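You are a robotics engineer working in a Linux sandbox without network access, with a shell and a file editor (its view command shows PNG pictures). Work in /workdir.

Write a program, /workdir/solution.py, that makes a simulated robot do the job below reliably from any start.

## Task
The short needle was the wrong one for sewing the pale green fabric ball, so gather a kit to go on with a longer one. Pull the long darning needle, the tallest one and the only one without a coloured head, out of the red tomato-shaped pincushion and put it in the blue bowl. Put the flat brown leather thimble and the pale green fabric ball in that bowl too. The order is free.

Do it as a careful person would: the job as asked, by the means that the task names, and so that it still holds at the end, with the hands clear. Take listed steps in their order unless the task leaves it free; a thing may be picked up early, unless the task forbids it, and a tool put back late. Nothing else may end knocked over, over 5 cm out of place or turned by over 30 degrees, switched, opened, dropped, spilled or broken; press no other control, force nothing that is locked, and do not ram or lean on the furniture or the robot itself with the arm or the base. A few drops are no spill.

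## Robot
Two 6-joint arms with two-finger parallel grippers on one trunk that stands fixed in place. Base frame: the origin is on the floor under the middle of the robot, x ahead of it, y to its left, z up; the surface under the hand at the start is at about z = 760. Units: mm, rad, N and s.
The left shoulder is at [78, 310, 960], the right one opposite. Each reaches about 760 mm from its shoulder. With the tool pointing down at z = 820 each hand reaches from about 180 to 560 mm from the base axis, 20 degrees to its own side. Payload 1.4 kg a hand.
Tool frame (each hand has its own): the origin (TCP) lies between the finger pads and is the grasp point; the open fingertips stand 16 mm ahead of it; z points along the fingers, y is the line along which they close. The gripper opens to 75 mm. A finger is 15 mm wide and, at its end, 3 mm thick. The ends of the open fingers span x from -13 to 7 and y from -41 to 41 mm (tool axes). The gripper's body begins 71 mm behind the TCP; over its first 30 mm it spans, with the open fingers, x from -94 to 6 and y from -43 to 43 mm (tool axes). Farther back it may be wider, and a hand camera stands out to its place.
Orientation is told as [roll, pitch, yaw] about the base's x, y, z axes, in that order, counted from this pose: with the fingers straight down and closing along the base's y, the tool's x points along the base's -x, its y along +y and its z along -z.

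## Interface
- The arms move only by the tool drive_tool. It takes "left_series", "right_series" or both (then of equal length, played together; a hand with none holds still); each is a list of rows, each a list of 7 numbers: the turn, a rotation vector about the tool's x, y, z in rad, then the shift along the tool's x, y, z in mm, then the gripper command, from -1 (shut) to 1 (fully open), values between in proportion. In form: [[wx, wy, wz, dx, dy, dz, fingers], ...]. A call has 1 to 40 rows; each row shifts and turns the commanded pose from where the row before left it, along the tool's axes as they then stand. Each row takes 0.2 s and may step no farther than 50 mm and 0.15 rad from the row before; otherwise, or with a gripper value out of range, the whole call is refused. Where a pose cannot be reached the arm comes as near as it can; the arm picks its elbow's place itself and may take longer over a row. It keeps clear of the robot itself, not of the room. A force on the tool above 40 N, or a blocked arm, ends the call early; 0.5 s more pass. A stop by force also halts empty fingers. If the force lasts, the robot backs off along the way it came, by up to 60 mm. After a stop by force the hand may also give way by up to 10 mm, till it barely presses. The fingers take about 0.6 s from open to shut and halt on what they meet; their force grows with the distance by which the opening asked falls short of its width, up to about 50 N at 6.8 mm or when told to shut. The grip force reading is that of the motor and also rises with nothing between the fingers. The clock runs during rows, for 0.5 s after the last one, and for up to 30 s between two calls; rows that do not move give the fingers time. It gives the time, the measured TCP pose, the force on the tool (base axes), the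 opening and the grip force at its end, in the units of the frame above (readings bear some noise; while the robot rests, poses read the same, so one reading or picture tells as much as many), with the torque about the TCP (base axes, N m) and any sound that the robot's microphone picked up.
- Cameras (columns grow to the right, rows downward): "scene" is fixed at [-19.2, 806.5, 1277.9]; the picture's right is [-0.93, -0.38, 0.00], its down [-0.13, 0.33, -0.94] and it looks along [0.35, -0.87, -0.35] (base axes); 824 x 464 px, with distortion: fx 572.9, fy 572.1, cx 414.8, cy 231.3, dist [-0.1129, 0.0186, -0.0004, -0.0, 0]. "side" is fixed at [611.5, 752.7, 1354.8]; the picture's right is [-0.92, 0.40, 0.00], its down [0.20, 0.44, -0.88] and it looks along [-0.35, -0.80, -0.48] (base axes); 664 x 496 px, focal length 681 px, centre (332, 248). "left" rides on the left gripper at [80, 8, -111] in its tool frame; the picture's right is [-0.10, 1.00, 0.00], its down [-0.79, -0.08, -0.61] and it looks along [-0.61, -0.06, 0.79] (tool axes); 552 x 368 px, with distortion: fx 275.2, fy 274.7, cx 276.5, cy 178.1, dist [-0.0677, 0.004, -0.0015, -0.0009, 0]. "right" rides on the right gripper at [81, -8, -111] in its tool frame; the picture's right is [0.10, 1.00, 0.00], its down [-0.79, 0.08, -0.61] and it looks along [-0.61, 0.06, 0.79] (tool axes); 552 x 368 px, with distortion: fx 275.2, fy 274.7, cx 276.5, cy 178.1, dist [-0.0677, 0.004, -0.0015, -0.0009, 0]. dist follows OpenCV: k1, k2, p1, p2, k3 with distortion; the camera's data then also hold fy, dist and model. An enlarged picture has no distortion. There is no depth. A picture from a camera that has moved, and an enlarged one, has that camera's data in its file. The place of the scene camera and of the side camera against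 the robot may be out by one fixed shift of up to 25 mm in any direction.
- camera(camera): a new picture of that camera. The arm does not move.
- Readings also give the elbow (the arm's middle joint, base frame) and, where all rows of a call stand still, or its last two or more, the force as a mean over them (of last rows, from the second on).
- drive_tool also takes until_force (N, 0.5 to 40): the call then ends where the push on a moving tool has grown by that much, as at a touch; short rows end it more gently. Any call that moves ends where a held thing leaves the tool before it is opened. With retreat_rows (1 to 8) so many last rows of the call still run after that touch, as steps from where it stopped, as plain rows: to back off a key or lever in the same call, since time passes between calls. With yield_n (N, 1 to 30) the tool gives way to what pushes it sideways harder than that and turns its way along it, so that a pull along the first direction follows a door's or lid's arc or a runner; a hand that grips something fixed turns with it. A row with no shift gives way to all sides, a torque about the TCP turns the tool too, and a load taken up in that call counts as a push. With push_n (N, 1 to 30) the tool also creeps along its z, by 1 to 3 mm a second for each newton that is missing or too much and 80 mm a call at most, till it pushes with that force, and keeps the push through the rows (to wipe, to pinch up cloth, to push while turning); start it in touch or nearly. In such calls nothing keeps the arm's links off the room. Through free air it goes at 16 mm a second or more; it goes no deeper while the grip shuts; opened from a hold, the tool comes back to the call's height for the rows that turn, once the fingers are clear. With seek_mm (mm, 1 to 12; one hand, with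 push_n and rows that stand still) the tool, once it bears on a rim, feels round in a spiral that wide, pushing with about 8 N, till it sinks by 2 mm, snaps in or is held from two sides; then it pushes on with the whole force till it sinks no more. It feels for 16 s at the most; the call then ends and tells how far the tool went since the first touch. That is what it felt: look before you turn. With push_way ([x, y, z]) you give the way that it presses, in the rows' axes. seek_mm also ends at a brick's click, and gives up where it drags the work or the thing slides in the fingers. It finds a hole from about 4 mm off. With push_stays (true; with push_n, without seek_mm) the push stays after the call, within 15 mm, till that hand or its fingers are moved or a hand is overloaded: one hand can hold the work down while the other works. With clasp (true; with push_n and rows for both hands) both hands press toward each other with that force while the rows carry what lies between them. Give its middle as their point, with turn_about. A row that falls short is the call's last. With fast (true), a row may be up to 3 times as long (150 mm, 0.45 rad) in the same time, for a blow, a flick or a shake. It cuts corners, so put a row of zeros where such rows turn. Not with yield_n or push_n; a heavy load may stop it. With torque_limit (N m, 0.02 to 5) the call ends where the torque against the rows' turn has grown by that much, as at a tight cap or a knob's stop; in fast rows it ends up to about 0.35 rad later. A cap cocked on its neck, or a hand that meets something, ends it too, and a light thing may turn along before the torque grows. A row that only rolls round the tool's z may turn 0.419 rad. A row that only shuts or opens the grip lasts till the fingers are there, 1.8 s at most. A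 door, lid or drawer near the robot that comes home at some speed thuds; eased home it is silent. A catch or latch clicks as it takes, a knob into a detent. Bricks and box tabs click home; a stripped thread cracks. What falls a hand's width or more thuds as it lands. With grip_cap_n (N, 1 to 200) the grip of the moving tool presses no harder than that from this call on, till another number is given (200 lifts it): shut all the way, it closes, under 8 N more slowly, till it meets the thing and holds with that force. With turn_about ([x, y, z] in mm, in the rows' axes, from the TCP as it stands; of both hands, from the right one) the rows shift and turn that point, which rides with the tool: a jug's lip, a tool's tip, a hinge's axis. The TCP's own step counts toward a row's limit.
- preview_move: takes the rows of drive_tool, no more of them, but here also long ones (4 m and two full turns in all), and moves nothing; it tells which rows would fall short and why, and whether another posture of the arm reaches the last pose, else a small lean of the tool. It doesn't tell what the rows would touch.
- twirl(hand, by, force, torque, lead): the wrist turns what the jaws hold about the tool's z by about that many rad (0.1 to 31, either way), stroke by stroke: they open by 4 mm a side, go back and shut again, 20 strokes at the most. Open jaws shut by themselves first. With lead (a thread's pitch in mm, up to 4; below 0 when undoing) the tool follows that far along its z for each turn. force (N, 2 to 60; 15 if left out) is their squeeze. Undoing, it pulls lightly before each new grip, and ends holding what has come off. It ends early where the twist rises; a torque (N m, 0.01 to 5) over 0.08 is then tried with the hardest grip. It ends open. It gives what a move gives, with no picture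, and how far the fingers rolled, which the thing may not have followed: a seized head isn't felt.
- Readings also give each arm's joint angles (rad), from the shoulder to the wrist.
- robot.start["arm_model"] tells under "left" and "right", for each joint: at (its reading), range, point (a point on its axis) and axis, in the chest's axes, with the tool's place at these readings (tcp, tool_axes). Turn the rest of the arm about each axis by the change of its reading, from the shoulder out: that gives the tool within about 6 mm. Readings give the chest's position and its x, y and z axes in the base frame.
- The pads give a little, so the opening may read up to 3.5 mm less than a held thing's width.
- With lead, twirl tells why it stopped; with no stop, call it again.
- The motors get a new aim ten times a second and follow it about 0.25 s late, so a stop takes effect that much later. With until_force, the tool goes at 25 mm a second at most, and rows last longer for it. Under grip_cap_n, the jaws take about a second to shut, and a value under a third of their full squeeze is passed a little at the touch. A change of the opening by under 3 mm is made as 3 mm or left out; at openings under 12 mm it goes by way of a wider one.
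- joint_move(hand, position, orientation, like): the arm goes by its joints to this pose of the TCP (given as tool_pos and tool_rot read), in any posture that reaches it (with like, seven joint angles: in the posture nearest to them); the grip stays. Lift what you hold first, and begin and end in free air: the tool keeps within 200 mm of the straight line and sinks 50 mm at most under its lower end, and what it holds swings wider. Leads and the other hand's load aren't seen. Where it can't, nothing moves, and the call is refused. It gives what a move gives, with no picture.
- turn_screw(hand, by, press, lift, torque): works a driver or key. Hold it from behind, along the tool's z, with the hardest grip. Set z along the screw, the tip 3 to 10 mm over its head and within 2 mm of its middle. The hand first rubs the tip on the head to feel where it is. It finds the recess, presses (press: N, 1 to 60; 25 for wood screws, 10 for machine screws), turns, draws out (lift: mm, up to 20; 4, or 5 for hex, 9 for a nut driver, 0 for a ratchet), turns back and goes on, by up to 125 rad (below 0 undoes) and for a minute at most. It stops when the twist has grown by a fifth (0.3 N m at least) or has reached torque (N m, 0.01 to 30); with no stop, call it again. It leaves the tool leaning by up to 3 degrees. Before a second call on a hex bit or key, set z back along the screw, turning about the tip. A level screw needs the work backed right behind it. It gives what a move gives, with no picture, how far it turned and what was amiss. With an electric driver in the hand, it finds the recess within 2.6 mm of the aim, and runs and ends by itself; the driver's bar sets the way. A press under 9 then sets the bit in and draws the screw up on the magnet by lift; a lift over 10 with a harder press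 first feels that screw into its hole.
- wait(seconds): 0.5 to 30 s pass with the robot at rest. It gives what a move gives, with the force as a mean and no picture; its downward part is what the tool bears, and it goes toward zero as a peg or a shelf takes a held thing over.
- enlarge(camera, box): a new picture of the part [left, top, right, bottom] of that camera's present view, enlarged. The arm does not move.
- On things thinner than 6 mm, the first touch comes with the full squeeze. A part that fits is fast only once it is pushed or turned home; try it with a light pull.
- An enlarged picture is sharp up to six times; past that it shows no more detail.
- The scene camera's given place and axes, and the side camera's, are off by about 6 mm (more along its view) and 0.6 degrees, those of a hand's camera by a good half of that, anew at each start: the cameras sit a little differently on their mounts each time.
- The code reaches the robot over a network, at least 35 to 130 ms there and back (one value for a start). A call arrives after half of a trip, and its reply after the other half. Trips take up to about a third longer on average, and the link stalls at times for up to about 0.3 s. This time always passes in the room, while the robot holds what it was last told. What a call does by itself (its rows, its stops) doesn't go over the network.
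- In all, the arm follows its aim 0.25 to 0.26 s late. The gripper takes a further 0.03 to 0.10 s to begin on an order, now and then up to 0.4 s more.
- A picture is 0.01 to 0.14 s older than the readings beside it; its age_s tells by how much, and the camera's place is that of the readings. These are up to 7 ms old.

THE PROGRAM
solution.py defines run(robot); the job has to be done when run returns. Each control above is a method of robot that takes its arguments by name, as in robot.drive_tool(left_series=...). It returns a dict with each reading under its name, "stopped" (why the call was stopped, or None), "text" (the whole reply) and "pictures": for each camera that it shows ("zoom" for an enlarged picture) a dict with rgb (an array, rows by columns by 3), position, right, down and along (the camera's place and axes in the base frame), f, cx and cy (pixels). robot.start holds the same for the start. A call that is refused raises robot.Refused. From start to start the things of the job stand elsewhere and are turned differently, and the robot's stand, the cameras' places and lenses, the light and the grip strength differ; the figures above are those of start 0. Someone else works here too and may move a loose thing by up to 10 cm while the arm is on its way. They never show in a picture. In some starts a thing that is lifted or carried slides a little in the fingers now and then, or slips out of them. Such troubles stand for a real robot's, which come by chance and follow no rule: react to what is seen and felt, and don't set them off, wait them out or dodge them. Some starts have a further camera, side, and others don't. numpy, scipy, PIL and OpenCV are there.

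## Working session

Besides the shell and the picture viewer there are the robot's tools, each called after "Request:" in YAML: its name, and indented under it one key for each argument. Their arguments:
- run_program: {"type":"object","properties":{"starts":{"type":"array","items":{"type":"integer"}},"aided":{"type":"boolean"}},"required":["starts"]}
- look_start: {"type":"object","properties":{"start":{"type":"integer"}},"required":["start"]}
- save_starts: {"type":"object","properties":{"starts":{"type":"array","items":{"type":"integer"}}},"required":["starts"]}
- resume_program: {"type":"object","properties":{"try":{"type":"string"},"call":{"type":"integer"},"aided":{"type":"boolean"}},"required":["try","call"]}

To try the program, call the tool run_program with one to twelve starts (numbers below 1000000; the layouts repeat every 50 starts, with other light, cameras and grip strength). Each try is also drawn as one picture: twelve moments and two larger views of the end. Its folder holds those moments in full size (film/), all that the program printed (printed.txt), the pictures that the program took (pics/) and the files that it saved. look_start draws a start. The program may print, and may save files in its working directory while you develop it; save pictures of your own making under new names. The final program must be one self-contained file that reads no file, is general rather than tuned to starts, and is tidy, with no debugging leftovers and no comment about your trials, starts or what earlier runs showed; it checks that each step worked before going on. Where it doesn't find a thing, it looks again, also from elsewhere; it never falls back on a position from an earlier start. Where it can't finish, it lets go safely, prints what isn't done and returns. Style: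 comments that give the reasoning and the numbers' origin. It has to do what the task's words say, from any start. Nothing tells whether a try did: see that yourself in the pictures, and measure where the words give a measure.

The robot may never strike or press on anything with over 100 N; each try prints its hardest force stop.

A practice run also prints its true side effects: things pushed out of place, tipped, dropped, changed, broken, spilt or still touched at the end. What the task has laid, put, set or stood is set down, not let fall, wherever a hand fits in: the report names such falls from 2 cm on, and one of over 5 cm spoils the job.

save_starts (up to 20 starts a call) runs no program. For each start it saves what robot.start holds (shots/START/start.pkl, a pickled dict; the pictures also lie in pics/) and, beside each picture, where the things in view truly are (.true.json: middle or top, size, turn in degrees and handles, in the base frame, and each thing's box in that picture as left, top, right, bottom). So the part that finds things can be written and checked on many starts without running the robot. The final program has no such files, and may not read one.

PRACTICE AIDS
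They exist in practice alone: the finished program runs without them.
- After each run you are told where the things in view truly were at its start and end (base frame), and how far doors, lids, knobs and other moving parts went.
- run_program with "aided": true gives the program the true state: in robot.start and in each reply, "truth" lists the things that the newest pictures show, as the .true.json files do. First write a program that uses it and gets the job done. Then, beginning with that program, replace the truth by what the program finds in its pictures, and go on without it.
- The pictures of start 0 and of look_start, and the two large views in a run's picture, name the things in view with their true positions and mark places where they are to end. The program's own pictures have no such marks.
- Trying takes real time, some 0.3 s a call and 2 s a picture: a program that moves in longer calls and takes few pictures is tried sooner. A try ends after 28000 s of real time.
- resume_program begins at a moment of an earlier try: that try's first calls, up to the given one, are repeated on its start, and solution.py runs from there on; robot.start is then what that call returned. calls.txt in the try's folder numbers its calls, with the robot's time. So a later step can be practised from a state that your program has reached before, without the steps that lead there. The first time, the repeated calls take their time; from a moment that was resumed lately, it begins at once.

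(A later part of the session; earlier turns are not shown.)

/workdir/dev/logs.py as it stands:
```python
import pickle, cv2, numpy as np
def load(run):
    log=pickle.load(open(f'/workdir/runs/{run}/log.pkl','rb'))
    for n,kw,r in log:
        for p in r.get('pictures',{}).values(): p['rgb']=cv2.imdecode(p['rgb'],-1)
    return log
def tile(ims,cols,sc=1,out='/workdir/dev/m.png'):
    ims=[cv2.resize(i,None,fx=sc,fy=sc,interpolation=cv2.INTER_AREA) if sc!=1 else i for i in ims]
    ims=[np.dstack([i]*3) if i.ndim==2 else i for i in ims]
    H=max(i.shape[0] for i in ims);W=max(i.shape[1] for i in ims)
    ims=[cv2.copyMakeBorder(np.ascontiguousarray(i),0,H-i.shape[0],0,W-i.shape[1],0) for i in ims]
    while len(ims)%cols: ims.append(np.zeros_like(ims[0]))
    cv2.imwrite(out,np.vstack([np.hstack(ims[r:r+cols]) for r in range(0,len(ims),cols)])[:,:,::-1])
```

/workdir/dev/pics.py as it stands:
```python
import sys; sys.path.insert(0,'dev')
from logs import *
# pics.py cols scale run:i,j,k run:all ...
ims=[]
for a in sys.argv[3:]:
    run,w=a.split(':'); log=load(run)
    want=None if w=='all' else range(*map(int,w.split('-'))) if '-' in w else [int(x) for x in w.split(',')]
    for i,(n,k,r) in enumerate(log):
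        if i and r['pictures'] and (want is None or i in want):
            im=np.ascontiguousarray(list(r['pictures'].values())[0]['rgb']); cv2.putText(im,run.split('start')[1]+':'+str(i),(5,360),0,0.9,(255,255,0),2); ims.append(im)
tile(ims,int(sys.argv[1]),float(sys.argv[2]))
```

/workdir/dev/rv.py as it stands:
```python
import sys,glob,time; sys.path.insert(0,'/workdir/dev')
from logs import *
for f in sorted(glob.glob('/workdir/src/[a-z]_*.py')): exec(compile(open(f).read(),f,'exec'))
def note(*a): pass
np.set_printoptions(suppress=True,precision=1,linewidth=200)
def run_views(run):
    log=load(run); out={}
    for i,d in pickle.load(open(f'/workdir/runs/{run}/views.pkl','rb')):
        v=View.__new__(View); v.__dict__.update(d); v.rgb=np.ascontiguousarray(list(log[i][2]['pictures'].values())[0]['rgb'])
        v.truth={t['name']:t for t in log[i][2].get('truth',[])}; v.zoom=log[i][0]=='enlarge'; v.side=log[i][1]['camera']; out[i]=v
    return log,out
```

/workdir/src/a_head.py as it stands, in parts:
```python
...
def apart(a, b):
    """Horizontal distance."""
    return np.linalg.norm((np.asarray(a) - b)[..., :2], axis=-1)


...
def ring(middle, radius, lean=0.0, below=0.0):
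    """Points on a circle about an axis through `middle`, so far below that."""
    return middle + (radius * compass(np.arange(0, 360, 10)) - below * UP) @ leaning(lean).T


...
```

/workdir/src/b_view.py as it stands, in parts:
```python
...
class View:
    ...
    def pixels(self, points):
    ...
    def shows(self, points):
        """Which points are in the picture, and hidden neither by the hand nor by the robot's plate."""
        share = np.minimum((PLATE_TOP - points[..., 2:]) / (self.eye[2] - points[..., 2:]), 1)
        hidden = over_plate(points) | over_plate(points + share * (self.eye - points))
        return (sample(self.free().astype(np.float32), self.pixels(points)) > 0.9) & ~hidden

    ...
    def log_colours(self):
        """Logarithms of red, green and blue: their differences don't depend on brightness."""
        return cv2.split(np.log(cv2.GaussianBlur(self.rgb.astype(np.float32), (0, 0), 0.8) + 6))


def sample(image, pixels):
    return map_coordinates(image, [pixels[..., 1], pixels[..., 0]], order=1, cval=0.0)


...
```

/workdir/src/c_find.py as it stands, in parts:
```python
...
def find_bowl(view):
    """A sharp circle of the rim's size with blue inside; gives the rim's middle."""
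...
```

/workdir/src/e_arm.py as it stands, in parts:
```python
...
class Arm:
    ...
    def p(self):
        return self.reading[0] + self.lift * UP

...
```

```bash
cd /workdir; for r in 45 145 95; do echo == $r; grep -v "leans\|sight pin\|sight thimble\|sight ball\|step" runs/050_start$r/notes.txt | cut -c1-170 | head -75; done
```

```text
== 45
[1] !!  (right hand out of reach, approached as far as the arm can)
[5] !!  (left hand out of reach, approached as far as the arm can)
[16] skew left True [-0.2  0.5  3.5] 5.12
[16] offset [ 2.4 -0.6 -3.5]
[16] survey ball (([326.3 139.9 775.5] 1.15))
[16] survey pincushion ()
[16] survey thimble (([392.5 152.7 766. ] 0.96) ([627.6 427.  766. ] 0.26) ([ 366.  -367.7  766. ] 0.23))
[16] survey bowl (([395.1 345.8 803. ] 0.12) ([575.  584.8 803. ] 0.13))
[26] skew right True [ 0.9 -1.1  2. ] 2.40
[26] offset [0.5 0.4 0.8]
[26] survey ball (([333.9 137.1 775.5] 1.17))
[26] survey pincushion ()
[26] survey thimble (([398.3 145.1 766. ] 0.95) ([316.1 139.  766. ] 0.20) ([653.2 414.  766. ] 0.17))
[26] survey bowl ()
[48] sight bowl (([392.8 368.1 803. ] 0.12 0.00 True))
[51] sight bowl (([640.1 584.2 803. ] 0.38 0.00 True))
[54] sight bowl (([641.4 587.5 803. ] 0.38 0.00 True))
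[97] needle views [173.1 422.6 885. ] 45.00
[98] !!  (left hand out of reach, approached as far as the arm can)
[109] skew left True [-0.1 -1.2  2.6] 1.28
[109] needle [218.2 467.9 841.5] [-0.1  0.3  1. ]
[109] scaled [217.8 464.5 840. ] -2.04
[113] shaft 0.92 [ 0.8 -0.1  0.5] tilt 41.96 94.58
[118] at needle [-0.6 -1.2 -0.2]
[119] squeeze 46.50
[122] in hand (0.97)
[122] pulled [-9.6  0.4 -4.7] 45.60
[125] sight bowl ()
[128] sight bowl (([628.4 585.3 803. ] 0.35 0.00 True))
[131] sight bowl (([621.1 583.8 803. ] 0.52 0.00 True))
[131] rim [-13.   -5.   10.4]
[131] set down needle [ 2.1 -4.1 18. ] axes z [ 0.6  0.5 -0.6] x [-0.6 -0.2 -0.8]
[132] lag 11.17
[135] bowl shows 144 65
[139] sight bowl (([634.4 589.9 803. ] 0.44 0.00 True) ([602.7 572.7 803. ] 0.29 0.00 False))
[139] rim [-19.  -10.3  11.7]
[139] set down needle [ 2.1 -4.1 18. ] axes z [ 0.6  0.5 -0.6] x [-0.6 -0.2 -0.8]
[140] lag 4.72
[143] bowl shows 126 75
[144] down needle [ 7.3  4.8 16.7] middle z 812.46 0.00 46.00
[147] in hand (0.17 0.12)
[151] sight bowl (([658.6 591.2 803. ] 0.42 0.00 True))
[153] lying needle 0.77 [659.8 561.7 767.5] 136.27 16
[156] sight bowl ()
[156] tilt thimble 0
[156] plan pick thimble 10 46.00 heading -34.28 tilt 0.00
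[160] sight bowl ()
[164] centre thimble wander -0.00 roll 0.01 aside -0.01 along -2.20 43.90
[171] touch thimble [ 1.2  0.6 20.2]
[171] plan pick thimble 10 46.00 heading -29.25 tilt 0.00
[176] sight bowl ()
[180] centre thimble wander 1.15 roll -1.44 aside 2.11 along 1.37 45.70
[189] touch thimble [0.8 0.2 1.8]
[190] grip thimble 18.90 18.30 [ 1.3 -0.  -0.1]
[196] sight bowl (([597.4 581.7 803. ] 0.08 0.00 True))
[200] sight bowl (([643.  589.9 803. ] 0.20 0.00 True) ([642.8 555.8 803. ] 0.09 0.00 True))
[212] sight bowl (([638.7 592.  803. ] 0.22 0.00 True))
[215] sight bowl ()
[215] TROUBLE thimble the bowl is nowhere to be seen
[219] sight bowl (([602.5 584.9 803. ] 0.09 0.00 True))
[223] sight bowl (([644.  591.5 803. ] 0.21 0.00 True) ([644.4 557.7 803. ] 0.09 0.00 True))
[235] sight bowl (([645.5 584.2 803. ] 0.21 0.00 True))
[238] sight bowl (([400.2 372.3 803. ] 0.11 0.00 True))
[238] TROUBLE thimble the bowl is nowhere to be seen
[241] lag 6.44
[243] down thimble [0.5 0.7 1.4] middle z 767.72 18.90 17.00
[249] sight bowl ()
[249] tilt ball 20
[249] plan pick ball 10 54.00 heading -30.31 tilt 20.00
[253] sight bowl ()
[257] centre ball wander -1.44 roll 1.77 aside -2.37 along 1.09 46.70
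[265] touch ball [-0.5  0.4 -0.2]
[266] grip ball 25.20 12.80 [ 0.9 -0.7  0. ]
[272] sight bowl ()
[276] sight bowl (([639.2 586.8 803. ] 0.18 0.00 True) ([640.9 553.6 803. ] 0.11 0.00 True))
== 145
[1] !!  (right hand out of reach, approached as far as the arm can)
[5] !!  (left hand out of reach, approached as far as the arm can)
[16] skew left True [-1.5 -0.2  3.4] 4.55
[16] offset [-2.5  0.  -0.7]
[16] survey ball (([328.4 138.9 775.5] 1.14))
[16] survey pincushion ()
[16] survey thimble (([395.1 151.3 766. ] 0.95) ([ 368.4 -366.2  766. ] 0.39) ([549.4 486.4 766. ] 0.10))
[16] survey bowl (([393.5 349.9 803. ] 0.13) ([575.3 582.5 803. ] 0.15))
[26] skew right True [ 0.6 -2.6  1.8] -0.91
[26] offset [ 3.  -3.   2.6]
[26] survey ball (([336.4 131.  775.5] 1.18))
[26] survey pincushion ()
[26] survey thimble (([401.7 140.5 766. ] 0.95) ([317.2 139.  766. ] 0.18) ([661.7 416.3 766. ] 0.13))
[26] survey bowl (([409.8 295.5 803. ] 0.10))
[39] sight bowl (([398.4 360.4 803. ] 0.18 0.00 True))
[51] sight bowl (([393.5 368.3 803. ] 0.14 0.00 True))
[72] !!  (left hand out of reach, approached as far as the arm can)
[75] !!  (left hand out of reach, approached as far as the arm can)
[77] sight bowl (([220.6 210.3 803. ] 0.61 0.00 True))
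[123] needle views [172.4 421.4 885. ] 45.00
[124] !!  (left hand out of reach, approached as far as the arm can)
[135] skew left True [-0.1 -2.3  2.5] 1.59
[135] needle [218.2 468.7 841. ] [-0.1  0.3  0.9]
[135] scaled [217.9 466.4 840. ] -0.63
[139] shaft 0.92 [-0.9  0.1 -0.5] tilt 40.77 80.77
[141] at needle [-0.  -0.4  0.7]
[142] squeeze 42.20
[145] in hand (0.87)
[145] pulled [-3.6  3.7 -2.1] 42.60
[148] sight bowl (([196.6 220.1 811.1] 0.87 0.00 False))
[152] sight bowl (([194.2 217.1 812.7] 1.00 0.00 False))
[152] rim [-0.1 -0.6  2.8]
[152] set down needle [  0.4  16.8 -10.1] axes z [-0.1  0.1 -1. ] x [-0.3 -0.9 -0. ]
[153] lag 3.64
[156] bowl shows 118 118
[157] down needle [ 0.9 -0.2  5. ] middle z 792.67 0.00 41.70
[160] in hand (0.09 0.31)
[162] !!  (left hand out of reach, approached as far as the arm can)
[167] sight bowl (([206.3 217.  811.1] 0.82 0.00 True))
[169] lying needle 0.71 [187.7 209.3 767.5] 74.17 10
[172] sight bowl ()
[172] tilt thimble 0
[172] plan pick thimble 10 46.00 heading -33.19 tilt 0.00
[176] sight bowl ()
[180] centre thimble wander -1.45 roll 1.88 aside -3.04 along 1.37 44.30
[187] touch thimble [-1.3 -0.3  2.8]
[188] grip thimble 18.40 18.50 [-3.   3.6  0.2]
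[195] sight bowl (([204.6 217.3 808.9] 0.65 0.00 False))
[195] rim [ 0.9 -0.6 -2.1]
[195] set down thimble [-10.8   6.  -18.7] axes z [ 0. -0. -1.] x [-0.9  0.5 -0. ]
[196] !!  (left hand out of reach, approached as far as the arm can)
[196] TROUBLE thimble the arm could not go all the way
[197] !!  (left hand out of reach, approached as far as the arm can)
[199] sight bowl (([203.6 217.9 808.9] 0.63 0.00 False))
[199] rim [ 0.1 -0.  -0.4]
[199] set down thimble [ -5.1   0.4 -17.7] axes z [ 0. -0. -1.] x [-0.9  0.5 -0. ]
[200] !!  (left hand out of reach, approached as far as the arm can)
[200] TROUBLE thimble the arm could not go all the way
[201] !!  (left hand out of reach, approached as far as the arm can)
[203] sight bowl (([203.7 218.3 808.9] 0.63 0.00 False))
[203] rim [-0.  -0.   0.1]
[203] set down thimble [ -5.1   0.4 -17.7] axes z [ 0. -0. -1.] x [-0.9  0.5 -0. ]
[204] !!  (left hand out of reach, approached as far as the arm can)
[204] TROUBLE thimble the arm could not go all the way
[205] !!  (left hand out of reach, approached as far as the arm can)
[207] sight bowl (([203.8 218.3 808.9] 0.61 0.00 False))
[207] rim [-0.2  0.1  0. ]
[207] set down thimble [ -5.1   0.3 -17.7] axes z [ 0. -0. -1.] x [-0.9  0.5 -0. ]
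[208] !!  (left hand out of reach, approached as far as the arm can)
[208] TROUBLE thimble the arm could not go all the way
[209] !!  (left hand out of reach, approached as far as the arm can)
[211] sight bowl (([204.1 218.2 808.9] 0.61 0.00 False))
[211] rim [-0.2 -0.   0.1]
[211] set down thimble [ -5.1   0.3 -17.7] axes z [ 0. -0. -1.] x [-0.9  0.5 -0. ]
[212] !!  (left hand out of reach, approached as far as the arm can)
== 95
[1] !!  (right hand out of reach, approached as far as the arm can)
[5] !!  (left hand out of reach, approached as far as the arm can)
[16] skew left True [-0.7  0.4  3.2] 3.96
[16] offset [-1.3  1.6  2.5]
[16] survey ball (([328.4 140.3 775.5] 1.12))
[16] survey pincushion ()
[16] survey thimble (([394.7 152.7 766. ] 0.97) ([ 368.8 -361.5  766. ] 0.24))
[16] survey bowl (([397.2 348.2 803. ] 0.14) ([616.6 576.8 803. ] 0.12))
[26] skew right True [ 0.5 -1.   2.4] -0.98
[26] offset [ 2.5  2.4 -0.5]
[26] survey ball (([330.7 132.9 775.5] 1.18))
[26] survey pincushion ()
[26] survey thimble (([394.4 141.5 766. ] 0.98) ([637.5 511.  766. ] 0.22) ([310.3 140.1 766. ] 0.19))
[26] survey bowl (([402.2 293.6 803. ] 0.10))
[39] sight bowl (([399.8 356.2 803. ] 0.14 0.00 True))
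[51] sight bowl (([392.4 370.  803. ] 0.16 0.00 True))
[74] sight bowl (([202.  211.9 811.1] 0.84 0.00 False) ([160.9 212.7 812.7] 0.13 0.00 False))
[75] !!  (left hand out of reach, approached as far as the arm can)
[78] !!  (left hand out of reach, approached as far as the arm can)
[80] sight bowl (([218.3 211.9 803. ] 0.46 0.00 True))
[81] !!  (left hand out of reach, approached as far as the arm can)
[126] needle views [173.1 422.7 885. ] 45.00
[127] !!  (left hand out of reach, approached as far as the arm can)
[138] skew left True [-0.5 -2.   2.5] 1.01
[138] needle [217.7 467.7 840.5] [-0.1  0.3  1. ]
[138] scaled [217.6 466.5 840. ] -0.10
[142] shaft 0.98 [-0.5  0.2 -0.3] tilt 43.97 81.19
[144] at needle [-0.1  0.2 -0. ]
[145] squeeze 46.60
[148] in hand (0.93)
[148] pulled [-4.6  3.9 -2.2] 46.30
[152] sight bowl (([198.6 219.9 811.1] 0.89 0.00 False))
[156] sight bowl (([194.9 217.9 812.7] 0.97 0.00 False))
[156] rim [0.2 0.1 1.1]
[156] set down needle [ 0.3 16.5 -9.5] axes z [-0.1  0.  -1. ] x [-0.3 -0.9  0. ]
[157] lag 2.57
[160] bowl shows 118 118
[161] down needle [ 0.2 -0.1  1.9] middle z 789.87 0.00 46.40
[164] in hand (0.09 0.35)
[166] !!  (left hand out of reach, approached as far as the arm can)
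[171] sight bowl (([203.8 216.8 812.7] 0.75 0.00 True))
[173] lying needle 0.78 [189.7 204.2 767.5] 86.32 6
[176] sight bowl ()
[176] tilt thimble 0
[176] plan pick thimble 10 46.00 heading -33.34 tilt 0.00
[180] sight bowl ()
[184] centre thimble wander -0.05 roll 0.07 aside -0.11 along 1.99 44.90
[191] touch thimble [-1.5  0.1  1.4]
[192] grip thimble 18.90 16.80 [-2.9  1.1  0.3]
[199] sight bowl (([219.3 218.3 803. ] 0.45 0.00 False))
[199] rim [  8.3  -0.6 -13.7]
[199] set down thimble [-12.3  -0.2 -18.4] axes z [ 0. -0. -1.] x [-1.  0. -0.]
[200] lag 7.67
[203] bowl shows 16 15
[204] down thimble [0.3 0.4 1. ] middle z 775.48 18.90 16.30
[210] sight bowl (([203.5 220.9 808.9] 0.78 0.00 True))
[212] in bowl thimble 856.70
[215] sight bowl ()
[215] tilt ball 20
[215] plan pick ball 10 54.00 heading -30.64 tilt 20.00
[219] sight bowl ()
[223] centre ball wander -0.24 roll 0.30 aside -0.44 along 5.45 44.70
[232] touch ball [  0.5  -1.6 -13.9]
[232] plan pick ball 10 54.00 heading -30.36 tilt 20.00
[237] sight bowl ()
[241] centre ball wander -0.90 roll 1.20 aside -1.72 along 2.46 43.10
[248] touch ball [-0.9 -1.5 -0.2]
[249] grip ball 23.50 17.30 [-1.2 -1.1 -0.1]
[255] sight bowl (([215.2 218.  806.2] 0.31 0.00 False))
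[255] rim [ 6.1 -0.3 -9. ]
[255] set down ball [-15.2  10.5 -12.4] axes z [ 0. -0. -1.] x [-1.  -0.2 -0. ]
[256] lag 7.50
[259] bowl shows 23 19
[260] down ball [-0.  -0.9  1.9] middle z 792.66 23.30 17.10
[265] sight bowl (([204.3 217.  808.9] 0.73 0.00 True))
```

View /workdir/runs/050_start45/film.png

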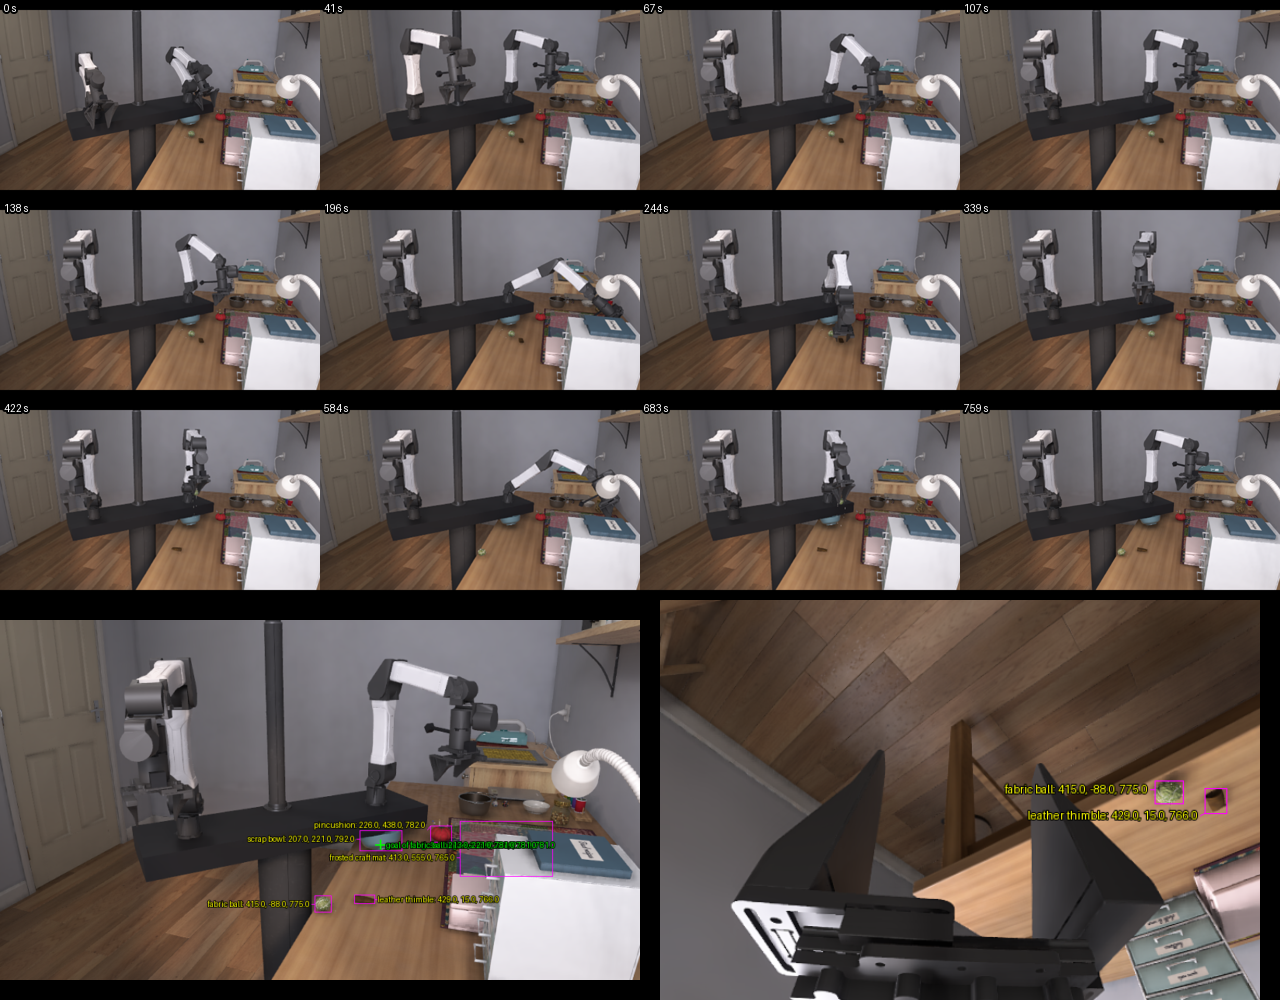

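```bash
cd /workdir; python3 dev/pics.py 3 0.9 050_start45:51,54,131,143,151 050_start145:77,195 050_start95:199,255
```

```text
(no output)
```

View /workdir/dev/m.png

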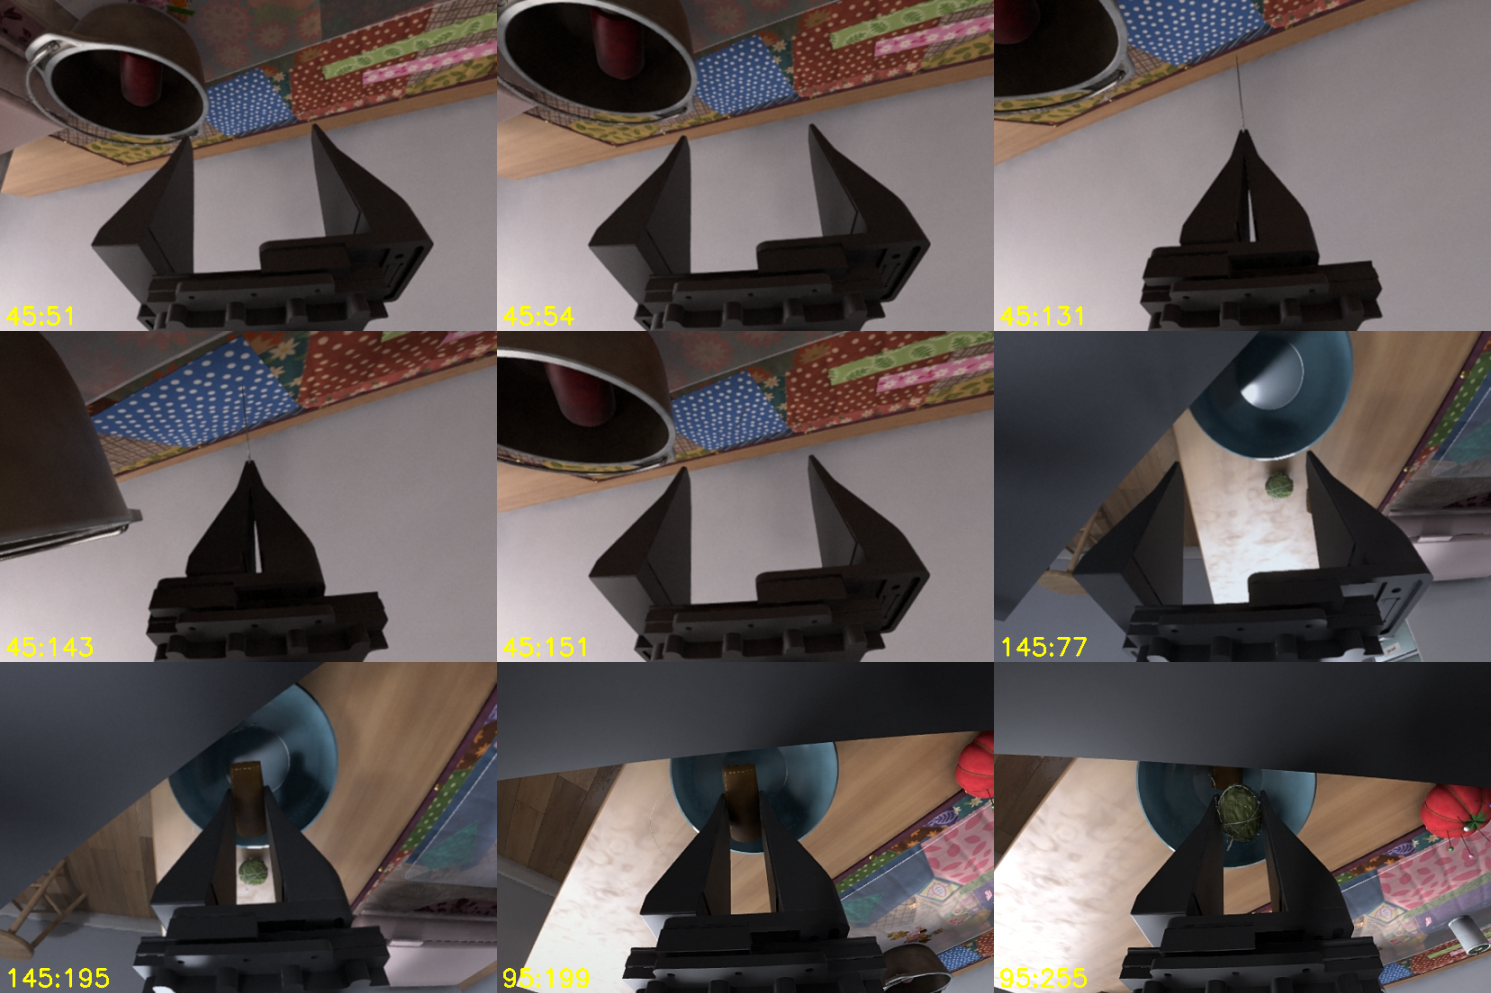

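```bash
cd /workdir; ls dev; ls -d runs/*/views.pkl | sed 's/runs\///; s/_start.*//' | uniq -c | tr '\n' ' '; sed -n 1,60p dev/evalb.py 2>/dev/null
```

```text
aim.py
ba.py
ba_004_start0.pkl
ba_004_start3.pkl
base.py
build.sh
c_fabr.png
c_leat.png
calls.py
collect.py
exp1.py
exp_hold.py
exp_hold2.py
exp_moved.py
exp_near.py
exp_pinch.py
hook_aside.py
kin.py
layouts.py
logs.py
m.png
m1.png
m2.png
m3.png
m37.png
mont.py
moved.py
moves.py
notes.sh
ntruth.py
ov.py
pics.py
pivot.py
plate.py
reach.py
reach45.py
rv.py
slide.py
solution_042.py
src_010
src_012
src_018
src_026
src_031
src_035
src_042
stat.py
summ.py
t1.py
t2.py
t3.py
t_adj.py
t_cal.py
t_cross.py
t_cush.py
t_depth.py
t_det.py
t_ik.py
t_look.py
t_needle.py
t_open.py
t_pick.py
t_pick2.py
t_pick3.py
t_plan.py
t_reach.py
t_rim.py
t_show.py
t_touch.py
tail.py
tile.py
tilep.py
tips.py
ttruth.py
zooms.py
      1 007       8 008       4 010       6 011       4 012      12 018       6 021       2 024       1 025       2 026       6 027       8 028       3 029       6 030       8 031       8 032       6 033       3 034       4 035       4 036       4 037      10 038       6 039       1 045       1 046       1 047       1 048       1 049       3 050 
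```

```bash
cd /workdir; cat dev/t_rim.py | head -50; cat dev/t_det.py | head -60; cat dev/base.py
```

```text
from rv import *
import re
def rim(view, guess):
    red,green,blue=view.log_colours()
    spokes, radii = compass(np.arange(0, 360, 3)), np.arange(44, 78, 0.25)
    profiles = view.pixels(guess + radii[:, None, None] * spokes)
    shown = sample(view.free().astype(np.float32), profiles) > 0.9
    values = np.array([sample(image, profiles) for image in (blue,blue-red)])
    steps = np.tanh((np.roll(values, 4, axis=1) - np.roll(values, -4, axis=1)).max(axis=0) / 0.15) * shown
    circles = np.mgrid[-3:3.1:0.5, -3:3.1:0.5, BOWL_RADIUS - 7:BOWL_RADIUS + 7.1:0.25].reshape(3, -1).T
    on = np.searchsorted(radii, circles[:, 2:] + circles[:, :2] @ spokes[:, :2].T), np.arange(len(spokes))
    e=steps[on].sum(1); top=e>0.97*e.max(); c=circles[top].mean(0)
    return guess+[*c[:2],0],c[2],e.max()/shown[on][e.argmax()].sum(),shown[on][e.argmax()].sum()
for name,key in (('needle','darning'),('thimble','leather'),('ball','fabric ball')):
    rows=[]
    for run in sorted(sum((glob.glob('runs/'+g) for g in sys.argv[1:]),[])):
        log,V=run_views(run[5:]); N=open(run+'/notes.txt').read()
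        for m in re.finditer(r'\[(\d+)\] set down '+name+r'.*\n(?:.*\n){0,2}?\[(\d+)\] down '+name+r'.*middle z (\S+)',N):
            i,j,z=int(m.group(1)),int(m.group(2)),float(m.group(3)); v=V[i]
            side=v.side; T=[t for t in log[i][2].get('truth',[]) if key in t['name']]
            if not T: continue
            bel=z+log[i-1][2][side+'_tool_pos'][2]-log[j][2][side+'_tool_pos'][2]
            s=best_sightings("bowl",[v])[0]; c,r,n,q=fit_rim(v,s.place)
            true=v.eye+(c-v.eye)*BOWL_RADIUS/r
            B=[t for t in log[i][2]['truth'] if t['name']=='scrap bowl'][0]
            rows.append((T[0]['centre'][2]-bel,803-true[2],r,q,n))
            if 0: print(run[5:],np.round(rows[-1],1),T[0]['foot_top_z'],B['size'])
    a=np.array(rows); print(name,len(a),'true err mean/sd',a[:,0].mean().round(1),a[:,0].std().round(1),'rim',a[:,1].mean().round(1),a[:,1].std().round(1),'resid',(a[:,0]-a[:,1]).mean().round(1),(a[:,0]-a[:,1]).std().round(1),np.sort(a[:,0]-a[:,1]).round().astype(int))
exec(open('dev/t_adj.py').read().split("if __name__")[0])
names={'ball':'fabric ball','pincushion':'pincushion','thimble':'leather thimble','bowl':'scrap bowl'}
sets=[]
for i in range(30):
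    r=pickle.load(open(f'shots/{i}/start.pkl','rb'));import json
    th={t['name']:t for t in json.load(open(f'shots/{i}/pics/000_right.true.json'))['things']}
    for side in('right','left'): sets.append((f's{i}{side[0]}',View(r['pictures'][side],FA(r,side)),th))
for run in sys.argv[1:]:
    run=run.split('/')[-1];log=load(run);th=truth(log)
    for side in('right','left'):
        for j,v in enumerate(views(log,FA(log[0][2],side))[1:]): sets.append((f'{run[4:]}{side[0]}{j}',v,th))
bad=[];stat={k:[] for k in names};t0=time.time()
for tag,v,th in sets:
    if v.matrix[0,0]>300: continue
    th['pincushion']={'centre':np.array(th['fabric ball']['centre'])+[140,280,7]}
    fr=v.free()
    for k,n in names.items():
        C=np.array(th[n]['centre']);u=v.pixels(C);rad={'ball':17,'pincushion':33,'thimble':22,'bowl':55}[k]*v.scale(C)
        ring=u+rad*np.array([[np.cos(a),np.sin(a)] for a in np.arange(0,6.28,.4)]); vis=(sample(fr.astype(float),ring)>.9).mean()
        S=sorted(FINDERS[k](v),key=lambda s:-s.score); tol=25+0.15*np.linalg.norm(C-v.eye)
        good=[s for s in S if apart(s.place,C)<tol]; false=[s for s in S if apart(s.place,C)>=tol]
        g=good[0].score if good else 0; f=false[0].score if false else 0
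        stat[k].append((vis,g,f))
        if (vis>.95 and g<.3) or f>.3:
            p=false[0].place if f>.3 else C
            im=cv2.getRectSubPix(v.rgb,(130,100),tuple(map(float,v.pixels(p))));cv2.putText(im,f'{k[:4]} {g:.2f} F{f:.2f}',(1,10),0,.35,(255,255,0));cv2.putText(im,tag,(1,96),0,.35,(255,255,0));bad.append(im)
for k,a in stat.items():
    a=np.array(a);m=a[:,0]>.95;print(k,m.sum(),'true pct',np.percentile(a[m,1],[0,5,10,25,50]).round(2).tolist(),'false',np.percentile(a[:,2],[90,99,100]).round(2).tolist())
print(len(bad),(time.time()-t0)/len(sets));tile(bad[:48],12)
import numpy as np, cv2
from scipy.spatial.transform import Rotation as Rot
UP = np.array([0.0, 0.0, 1.0])
DOWN_POSE = np.diag([-1.0, 1.0, -1.0])
def turn(v): return Rot.from_rotvec(v).as_matrix()
def attitude(heading, tilt, roll=0.0):
    return Rot.from_euler("xyz", [roll, -tilt, heading], degrees=True).as_matrix() @ DOWN_POSE
class Arm:
    def __init__(s, robot, side):
        s.robot=robot; s.side=side; s.read(robot.start); s.cp,s.cR=s.p,s.R; s.opening=75
        s.base=np.array([60,300 if side=='left' else -300,0.])
    def read(s,r):
        s.r=r; s.p=np.array(r[s.side+'_tool_pos']); s.R=Rot.from_euler('xyz',r[s.side+'_tool_rot']).as_matrix()@DOWN_POSE
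    def radial(s,p): return np.degrees(np.arctan2(p[1]-s.base[1],p[0]-s.base[0]))
    def go(s,p1,R1=None,opening=None,step=30,**kw):
        R1=s.cR if R1 is None else R1; p1=np.array(p1,float)
        if opening is not None: s.opening=opening
        w=Rot.from_matrix(s.cR.T@R1).as_rotvec(); n=int(max(1,np.ceil(np.linalg.norm(p1-s.cp)/step),np.ceil(np.linalg.norm(w)/0.1)))
        rows=[];Rk=s.cR
        for k in range(n):
            rows.append([float(a) for a in [*(w/n),*(Rk.T@(p1-s.cp)/n),s.opening/37.5-1]]); Rk=Rk@turn(w/n)
        r=s.robot.drive_tool(**{s.side+'_series':rows},**kw); s.read(r); s.cp,s.cR=p1,R1
        ex={k:v for k,v in r.items() if not k.startswith(('left_','right_','chest')) and k not in('text','truth','pictures','t','stopped') and 'allow' not in k}
        print(s.side,r['t'],p1.round(0),'lag',(s.p-p1).round(1),r[s.side+'_force'],r['stopped'],r[s.side+'_grip_width'],r[s.side+'_grasp_force'],ex)
        if r['stopped'] or any('reach' in k for k in ex): s.cp,s.cR=s.p,s.R
        return r
import pickle
class Logged:
    def __init__(s,robot): s._r=robot; s.start=robot.start; s.Refused=robot.Refused; s.log=[('start',{},s.pack(robot.start))]
    def pack(s,r):
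        r=dict(r); r['pictures']={k:{**v,'rgb':cv2.imencode('.png',v['rgb'])[1]} for k,v in r.get('pictures',{}).items()}; return r
    def __getattr__(s,n):
        def f(**kw):
            r=getattr(s._r,n)(**kw); s.log.append((n,kw,s.pack(r))); return r
        return f
    def save(s): pickle.dump(s.log,open('log.pkl','wb'))
```

```bash
cd /workdir; cat dev/rv.py; for r in 030 031 032 033 034 035 036 037 038 039 045 046 047 048 049 050; do for d in runs/${r}_*; do python3 - $d <<'E'
import sys,pickle
l=pickle.load(open(sys.argv[1]+'/log.pkl','rb')); print(sys.argv[1][5:], 'A' if 'truth' in l[0][2] else '-', end='; ')
E
done; done
```

```text
import sys,glob,time; sys.path.insert(0,'/workdir/dev')
from logs import *
for f in sorted(glob.glob('/workdir/src/[a-z]_*.py')): exec(compile(open(f).read(),f,'exec'))
def note(*a): pass
np.set_printoptions(suppress=True,precision=1,linewidth=200)
def run_views(run):
    log=load(run); out={}
    for i,d in pickle.load(open(f'/workdir/runs/{run}/views.pkl','rb')):
        v=View.__new__(View); v.__dict__.update(d); v.rgb=np.ascontiguousarray(list(log[i][2]['pictures'].values())[0]['rgb'])
        v.truth={t['name']:t for t in log[i][2].get('truth',[])}; v.zoom=log[i][0]=='enlarge'; v.side=log[i][1]['camera']; out[i]=v
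    return log,out
030_start26 A; 030_start27 A; 030_start28 A; 030_start29 A; 030_start53 A; 030_start54 A; 031_start55 A; 031_start56 A; 031_start57 A; 031_start58 A; 031_start59 A; 031_start60 A; 031_start61 A; 031_start62 A; 032_start58 A; 032_start63 A; 032_start64 A; 032_start65 A; 032_start66 A; 032_start67 A; 032_start68 A; 032_start72 A; 033_start20 A; 033_start28 A; 033_start54 A; 033_start57 A; 033_start63 A; 033_start72 A; 034_start63 A; 034_start69 A; 034_start73 A; 035_start63 A; 035_start69 A; 035_start73 A; 035_start76 A; 036_start69 A; 036_start73 A; 036_start76 A; 036_start79 A; 037_start68 A; 037_start69 A; 037_start77 A; 037_start79 A; 038_start70 A; 038_start71 A; 038_start72 A; 038_start73 A; 038_start74 A; 038_start75 A; 038_start76 A; 038_start77 A; 038_start78 A; 038_start79 A; 039_start100 A; 039_start101 A; 039_start104 A; 039_start105 A; 039_start110 A; 039_start112 A; 045_start45 A; 046_start45 A; 047_start45 A; 048_start45 A; 049_start45 A; 050_start145 A; 050_start45 A; 050_start95 A; 
```

```bash
cd /workdir; cat > dev/t_bowl.py <<'E'
import sys; sys.path.insert(0,'/workdir/dev')
from rv import *
from multiprocessing import Pool
def smooth_share(view,s):
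    red,green,blue=view.log_colours()
    pts=np.vstack([ring(s.place,r,s.lean) for r in range(8,56,4)])
    pts=pts[view.shows(pts)]
    if len(pts)<10: return 0,0
    px=view.pixels(pts)
    fine=np.abs(green-cv2.GaussianBlur(green,(0,0),2.0)); fine=cv2.GaussianBlur(fine,(0,0),2.0)
    isblue=sample(np.float32((blue-red>0.05)&(green-red>0)),px)>0.5
    f=sample(fine,px)
    return np.median(f[isblue]) if isblue.any() else 1, np.median(sample(blue-green,px)[isblue]) if isblue.any() else 1
def one(run):
    log,V=run_views(run); rows=[]; last=None
    T=[(i,t['centre']) for i,(n,k,r) in enumerate(log) for t in r.get('truth',[]) if t['name']=='scrap bowl']
    if not T: return []
    for i,v in V.items():
        if v.zoom: continue
        C=np.array(min(T,key=lambda t:abs(t[0]-i))[1])
        for s in find_bowl(v):
            if s.score>0.05: rows.append((run,i,apart(s.place,C),s.score,*smooth_share(v,s),np.linalg.norm(s.place-v.eye),s.lean,s.whole,*s.place))
    return rows
if __name__=='__main__':
    runs=[r[5:] for g in sys.argv[1:] for r in sorted(glob.glob('runs/'+g))]
    with Pool(2) as p: rows=sum(p.map(one,runs),[])
    pickle.dump(rows,open('dev/bowl_rows.pkl','wb'))
E
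time python3 dev/t_bowl.py '03[689]_*' '04[5-9]_*' '050_*' && python3 - <<'E'
import pickle,numpy as np
R=pickle.load(open('/workdir/dev/bowl_rows.pkl','rb')); a=np.array([r[2:] for r in R],float)
t=a[:,0]<45; f=a[:,0]>110
P=[0,1,5,25,50,75,95,99,100]
print(t.sum(),f.sum())
for n,c in(('score',1),('fine',2),('b-g',3)):
    print(n,'true',np.percentile(a[t,c],P).round(3)); print(n,'false',np.percentile(a[f,c],P).round(3))
m=f&(a[:,1]>0.15)
for r in [R[i] for i in np.flatnonzero(m)][:60]: print(r[0],r[1],np.round(r[2:],3))
E
```

```text
754 1123
score true [0.051 0.059 0.091 0.451 0.679 0.841 0.969 0.992 0.999]
score false [0.05  0.051 0.054 0.071 0.094 0.124 0.195 0.257 0.517]
fine true [0.004 0.005 0.006 0.009 0.011 0.015 0.021 0.028 0.036]
fine false [0.002 0.004 0.011 0.016 0.02  0.026 0.095 0.107 0.147]
b-g true [0.024 0.038 0.058 0.091 0.118 0.14  0.171 0.186 0.197]
b-g false [-0.047 -0.026  0.014  0.081  0.14   0.177  0.285  0.337  0.516]
036_start69 13 [ 1.30838e+02  1.56000e-01  2.30000e-02  1.32000e-01  2.93395e+02
  0.00000e+00  1.00000e+00  5.65724e+02 -3.94250e+01  8.03000e+02]
036_start73 17 [6.50230e+02 2.44000e-01 3.90000e-02 5.20000e-02 6.59321e+02 0.00000e+00
 0.00000e+00 7.48593e+02 5.52180e+02 8.03000e+02]
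036_start73 79 [4.92037e+02 1.51000e-01 2.80000e-02 2.11000e-01 5.63351e+02 0.00000e+00
 1.00000e+00 7.57824e+02 2.93857e+02 8.03000e+02]
036_start73 89 [2.39043e+02 2.08000e-01 1.90000e-02 1.71000e-01 3.09505e+02 0.00000e+00
 1.00000e+00 5.59065e+02 4.87100e+00 8.03000e+02]
036_start73 129 [2.59571e+02 2.00000e-01 1.40000e-02 2.41000e-01 3.28456e+02 0.00000e+00
 1.00000e+00 5.63347e+02 6.02250e+01 8.03000e+02]
036_start73 146 [5.16314e+02 1.66000e-01 3.00000e-02 2.11000e-01 5.72377e+02 0.00000e+00
 1.00000e+00 7.68273e+02 2.96899e+02 8.03000e+02]
036_start73 159 [ 5.45989e+02  2.18000e-01  5.40000e-02  4.30000e-02  4.67023e+02
  0.00000e+00  0.00000e+00  6.15898e+02 -3.77133e+02  8.03000e+02]
036_start73 178 [2.95269e+02 1.96000e-01 3.20000e-02 1.06000e-01 5.32531e+02 0.00000e+00
 0.00000e+00 5.97341e+02 3.73090e+01 8.03000e+02]
036_start73 178 [3.01049e+02 1.65000e-01 2.60000e-02 9.80000e-02 5.50807e+02 0.00000e+00
 0.00000e+00 5.97783e+02 5.25900e+00 8.03000e+02]
036_start73 195 [2.59086e+02 1.62000e-01 1.30000e-02 2.41000e-01 3.28029e+02 0.00000e+00
 1.00000e+00 5.62809e+02 5.90190e+01 8.03000e+02]
036_start73 218 [5.18312e+02 1.51000e-01 2.90000e-02 2.09000e-01 5.75363e+02 0.00000e+00
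 1.00000e+00 7.70393e+02 2.97108e+02 8.03000e+02]
036_start73 234 [ 5.46694e+02  2.05000e-01  5.20000e-02  4.20000e-02  4.68307e+02
  0.00000e+00  0.00000e+00  6.16574e+02 -3.77522e+02  8.03000e+02]
036_start73 253 [2.95362e+02 1.88000e-01 3.10000e-02 1.08000e-01 5.34031e+02 0.00000e+00
 0.00000e+00 5.97228e+02 3.55540e+01 8.03000e+02]
036_start73 253 [3.01441e+02 1.64000e-01 2.60000e-02 9.90000e-02 5.52447e+02 0.00000e+00
 0.00000e+00 5.97808e+02 3.59400e+00 8.03000e+02]
036_start73 313 [2.38120e+02 1.59000e-01 1.60000e-02 1.15000e-01 2.99569e+02 0.00000e+00
 0.00000e+00 5.27290e+02 3.87570e+01 8.03000e+02]
036_start73 324 [2.64388e+02 1.63000e-01 1.60000e-02 1.12000e-01 3.38184e+02 0.00000e+00
 0.00000e+00 5.50520e+02 2.46760e+01 8.03000e+02]
036_start79 27 [ 2.66600e+02  1.57000e-01  2.10000e-02  1.53000e-01  3.55403e+02
  0.00000e+00  0.00000e+00  5.41149e+02 -1.62950e+01  8.03000e+02]
036_start79 70 [4.86914e+02 1.53000e-01 5.70000e-02 3.05000e-01 5.89643e+02 0.00000e+00
 0.00000e+00 7.86108e+02 2.08180e+01 8.03000e+02]
036_start79 73 [2.11377e+02 1.62000e-01 2.50000e-02 1.56000e-01 3.23325e+02 0.00000e+00
 1.00000e+00 5.10902e+02 5.37460e+01 8.03000e+02]
036_start79 85 [2.18595e+02 1.64000e-01 2.00000e-02 1.39000e-01 3.06127e+02 0.00000e+00
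 1.00000e+00 5.10538e+02 3.07690e+01 8.03000e+02]
036_start79 108 [2.20062e+02 2.01000e-01 2.10000e-02 1.32000e-01 3.07600e+02 0.00000e+00
 1.00000e+00 5.11879e+02 3.01720e+01 8.03000e+02]
036_start79 117 [2.42091e+02 1.57000e-01 2.20000e-02 1.55000e-01 4.71078e+02 0.00000e+00
 0.00000e+00 5.49886e+02 1.03049e+02 8.03000e+02]
036_start79 132 [2.07055e+02 1.51000e-01 2.30000e-02 1.55000e-01 3.33264e+02 0.00000e+00
 0.00000e+00 5.05778e+02 5.17160e+01 8.03000e+02]
036_start79 146 [4.87770e+02 1.57000e-01 5.70000e-02 3.05000e-01 5.88538e+02 0.00000e+00
 0.00000e+00 7.86996e+02 2.08990e+01 8.03000e+02]
036_start79 149 [2.10244e+02 1.75000e-01 2.50000e-02 1.56000e-01 3.20255e+02 0.00000e+00
 1.00000e+00 5.09908e+02 5.43850e+01 8.03000e+02]
036_start79 222 [2.16509e+02 1.64000e-01 2.00000e-02 1.37000e-01 3.14143e+02 0.00000e+00
 1.00000e+00 5.09375e+02 3.34750e+01 8.03000e+02]
036_start79 257 [4.84738e+02 1.91000e-01 5.60000e-02 3.02000e-01 5.87660e+02 0.00000e+00
 0.00000e+00 7.83572e+02 1.91820e+01 8.03000e+02]
036_start79 260 [2.20034e+02 1.99000e-01 2.10000e-02 1.25000e-01 3.07395e+02 0.00000e+00
 1.00000e+00 5.11833e+02 3.01330e+01 8.03000e+02]
036_start79 269 [2.39504e+02 1.56000e-01 2.70000e-02 1.57000e-01 4.69108e+02 0.00000e+00
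 0.00000e+00 5.47231e+02 1.01567e+02 8.03000e+02]
036_start79 284 [2.20617e+02 1.79000e-01 2.00000e-02 1.24000e-01 3.07258e+02 0.00000e+00
 1.00000e+00 5.12385e+02 2.99420e+01 8.03000e+02]
038_start71 63 [ 2.57637e+02  2.10000e-01  2.10000e-02  1.52000e-01  3.67291e+02
  0.00000e+00  0.00000e+00  5.97883e+02 -1.26497e+02  8.03000e+02]
038_start71 103 [ 2.16296e+02  1.90000e-01  2.00000e-02  1.43000e-01  3.61145e+02
  0.00000e+00  0.00000e+00  5.61358e+02 -1.06388e+02  8.03000e+02]
038_start72 13 [ 1.84601e+02  2.14000e-01  2.90000e-02  5.40000e-02  3.50062e+02
  0.00000e+00  0.00000e+00  6.42594e+02 -1.45940e+01  8.03000e+02]
038_start72 35 [ 1.49591e+02  1.57000e-01  2.20000e-02  1.76000e-01  2.69992e+02
  0.00000e+00  1.00000e+00  6.06062e+02 -3.43280e+01  8.03000e+02]
038_start72 39 [ 1.57381e+02  1.86000e-01  1.80000e-02  8.50000e-02  2.50968e+02
  0.00000e+00  0.00000e+00  6.12185e+02 -4.45580e+01  8.03000e+02]
038_start72 58 [ 1.42304e+02  1.98000e-01  2.80000e-02  2.00000e-01  3.06859e+02
  0.00000e+00  1.00000e+00  6.00300e+02 -1.18800e+01  8.03000e+02]
038_start72 101 [ 1.45387e+02  1.59000e-01  2.10000e-02  1.14000e-01  3.04119e+02
  0.00000e+00  1.00000e+00  6.00410e+02 -4.22690e+01  8.03000e+02]
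038_start72 103 [ 1.45343e+02  1.52000e-01  2.20000e-02  1.19000e-01  3.04322e+02
  0.00000e+00  1.00000e+00  6.00473e+02 -4.17430e+01  8.03000e+02]
038_start72 106 [ 1.69323e+02  1.85000e-01  2.00000e-02  1.80000e-01  3.66672e+02
  0.00000e+00  1.00000e+00  6.19699e+02 -6.32370e+01  8.03000e+02]
038_start72 140 [ 1.44218e+02  1.53000e-01  2.20000e-02  1.20000e-01  3.00914e+02
  0.00000e+00  1.00000e+00  6.00013e+02 -3.81210e+01  8.03000e+02]
038_start72 142 [ 1.44383e+02  1.54000e-01  2.30000e-02  1.11000e-01  3.01028e+02
  0.00000e+00  1.00000e+00  6.00149e+02 -3.83030e+01  8.03000e+02]
038_start73 7 [6.49543e+02 2.21000e-01 4.20000e-02 5.20000e-02 6.57817e+02 0.00000e+00
 0.00000e+00 7.47251e+02 5.52422e+02 8.03000e+02]
038_start73 13 [2.77979e+02 1.84000e-01 2.60000e-02 9.40000e-02 3.40588e+02 0.00000e+00
 1.00000e+00 6.02781e+02 3.22240e+01 8.03000e+02]
038_start73 13 [2.77649e+02 1.79000e-01 2.40000e-02 1.24000e-01 3.28189e+02 0.00000e+00
 1.00000e+00 6.03630e+02 5.47670e+01 8.03000e+02]
038_start73 35 [2.41948e+02 1.53000e-01 1.80000e-02 1.25000e-01 3.51069e+02 0.00000e+00
 1.00000e+00 5.63627e+02 1.24790e+01 8.03000e+02]
038_start73 94 [2.25167e+02 1.70000e-01 1.50000e-02 1.96000e-01 3.00552e+02 0.00000e+00
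 0.00000e+00 5.47412e+02 1.70520e+01 8.03000e+02]
038_start74 13 [4.00414e+02 1.55000e-01 1.80000e-02 1.65000e-01 4.14155e+02 0.00000e+00
 0.00000e+00 7.35528e+02 2.03077e+02 8.03000e+02]
038_start74 60 [ 3.31442e+02  1.81000e-01  3.50000e-02  3.20000e-01  4.76134e+02
  0.00000e+00  0.00000e+00  7.69185e+02 -9.48370e+01  8.03000e+02]
038_start74 81 [6.83298e+02 1.70000e-01 6.30000e-02 5.10000e-02 8.34274e+02 0.00000e+00
 0.00000e+00 6.74331e+02 5.75495e+02 8.03000e+02]
038_start74 84 [ 4.67137e+02  1.98000e-01  2.20000e-02  2.00000e-03  4.51861e+02
  0.00000e+00  0.00000e+00  5.64377e+02 -5.15997e+02  8.03000e+02]
038_start74 84 [ 4.91120e+02  1.60000e-01  1.80000e-02  9.00000e-03  4.74442e+02
  0.00000e+00  0.00000e+00  5.80966e+02 -5.36154e+02  8.03000e+02]
038_start75 36 [1.97344e+02 1.55000e-01 9.00000e-03 1.43000e-01 2.90491e+02 0.00000e+00
 0.00000e+00 5.85565e+02 3.18340e+01 8.03000e+02]
038_start75 102 [ 2.30271e+02  1.65000e-01  2.10000e-02  7.70000e-02  3.74207e+02
  0.00000e+00  0.00000e+00  5.72753e+02 -6.89210e+01  8.03000e+02]
038_start77 13 [ 1.37529e+02  1.52000e-01  2.50000e-02 -1.50000e-02  3.37794e+02
  0.00000e+00  1.00000e+00  5.61462e+02  5.43080e+01  8.03000e+02]
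038_start77 67 [ 1.28022e+02  2.45000e-01  1.40000e-02  1.86000e-01  2.37904e+02
  0.00000e+00  1.00000e+00  5.41221e+02 -1.46800e+00  8.03000e+02]
038_start77 71 [ 1.26114e+02  1.91000e-01  1.40000e-02  1.77000e-01  1.97633e+02
  0.00000e+00  0.00000e+00  5.33052e+02 -1.33450e+01  8.03000e+02]
038_start78 13 [4.55360e+02 1.89000e-01 3.40000e-02 1.65000e-01 4.27727e+02 0.00000e+00
 0.00000e+00 7.84153e+02 2.06635e+02 8.03000e+02]
038_start78 13 [4.36023e+02 2.35000e-01 3.00000e-02 1.61000e-01 4.06782e+02 0.00000e+00
 0.00000e+00 7.61000e+02 2.05944e+02 8.03000e+02]
038_start78 52 [ 1.53003e+02  1.91000e-01  1.70000e-02  1.95000e-01  3.09473e+02
  0.00000e+00  1.00000e+00  5.62000e+02 -4.90220e+01  8.03000e+02]
038_start78 61 [ 5.52578e+02  1.59000e-01  7.00000e-03  3.40000e-02  5.97116e+02
  0.00000e+00  0.00000e+00  6.76715e+02 -5.33395e+02  8.03000e+02]
real	2m5.627s
user	3m11.073s
sys	0m4.396s
```

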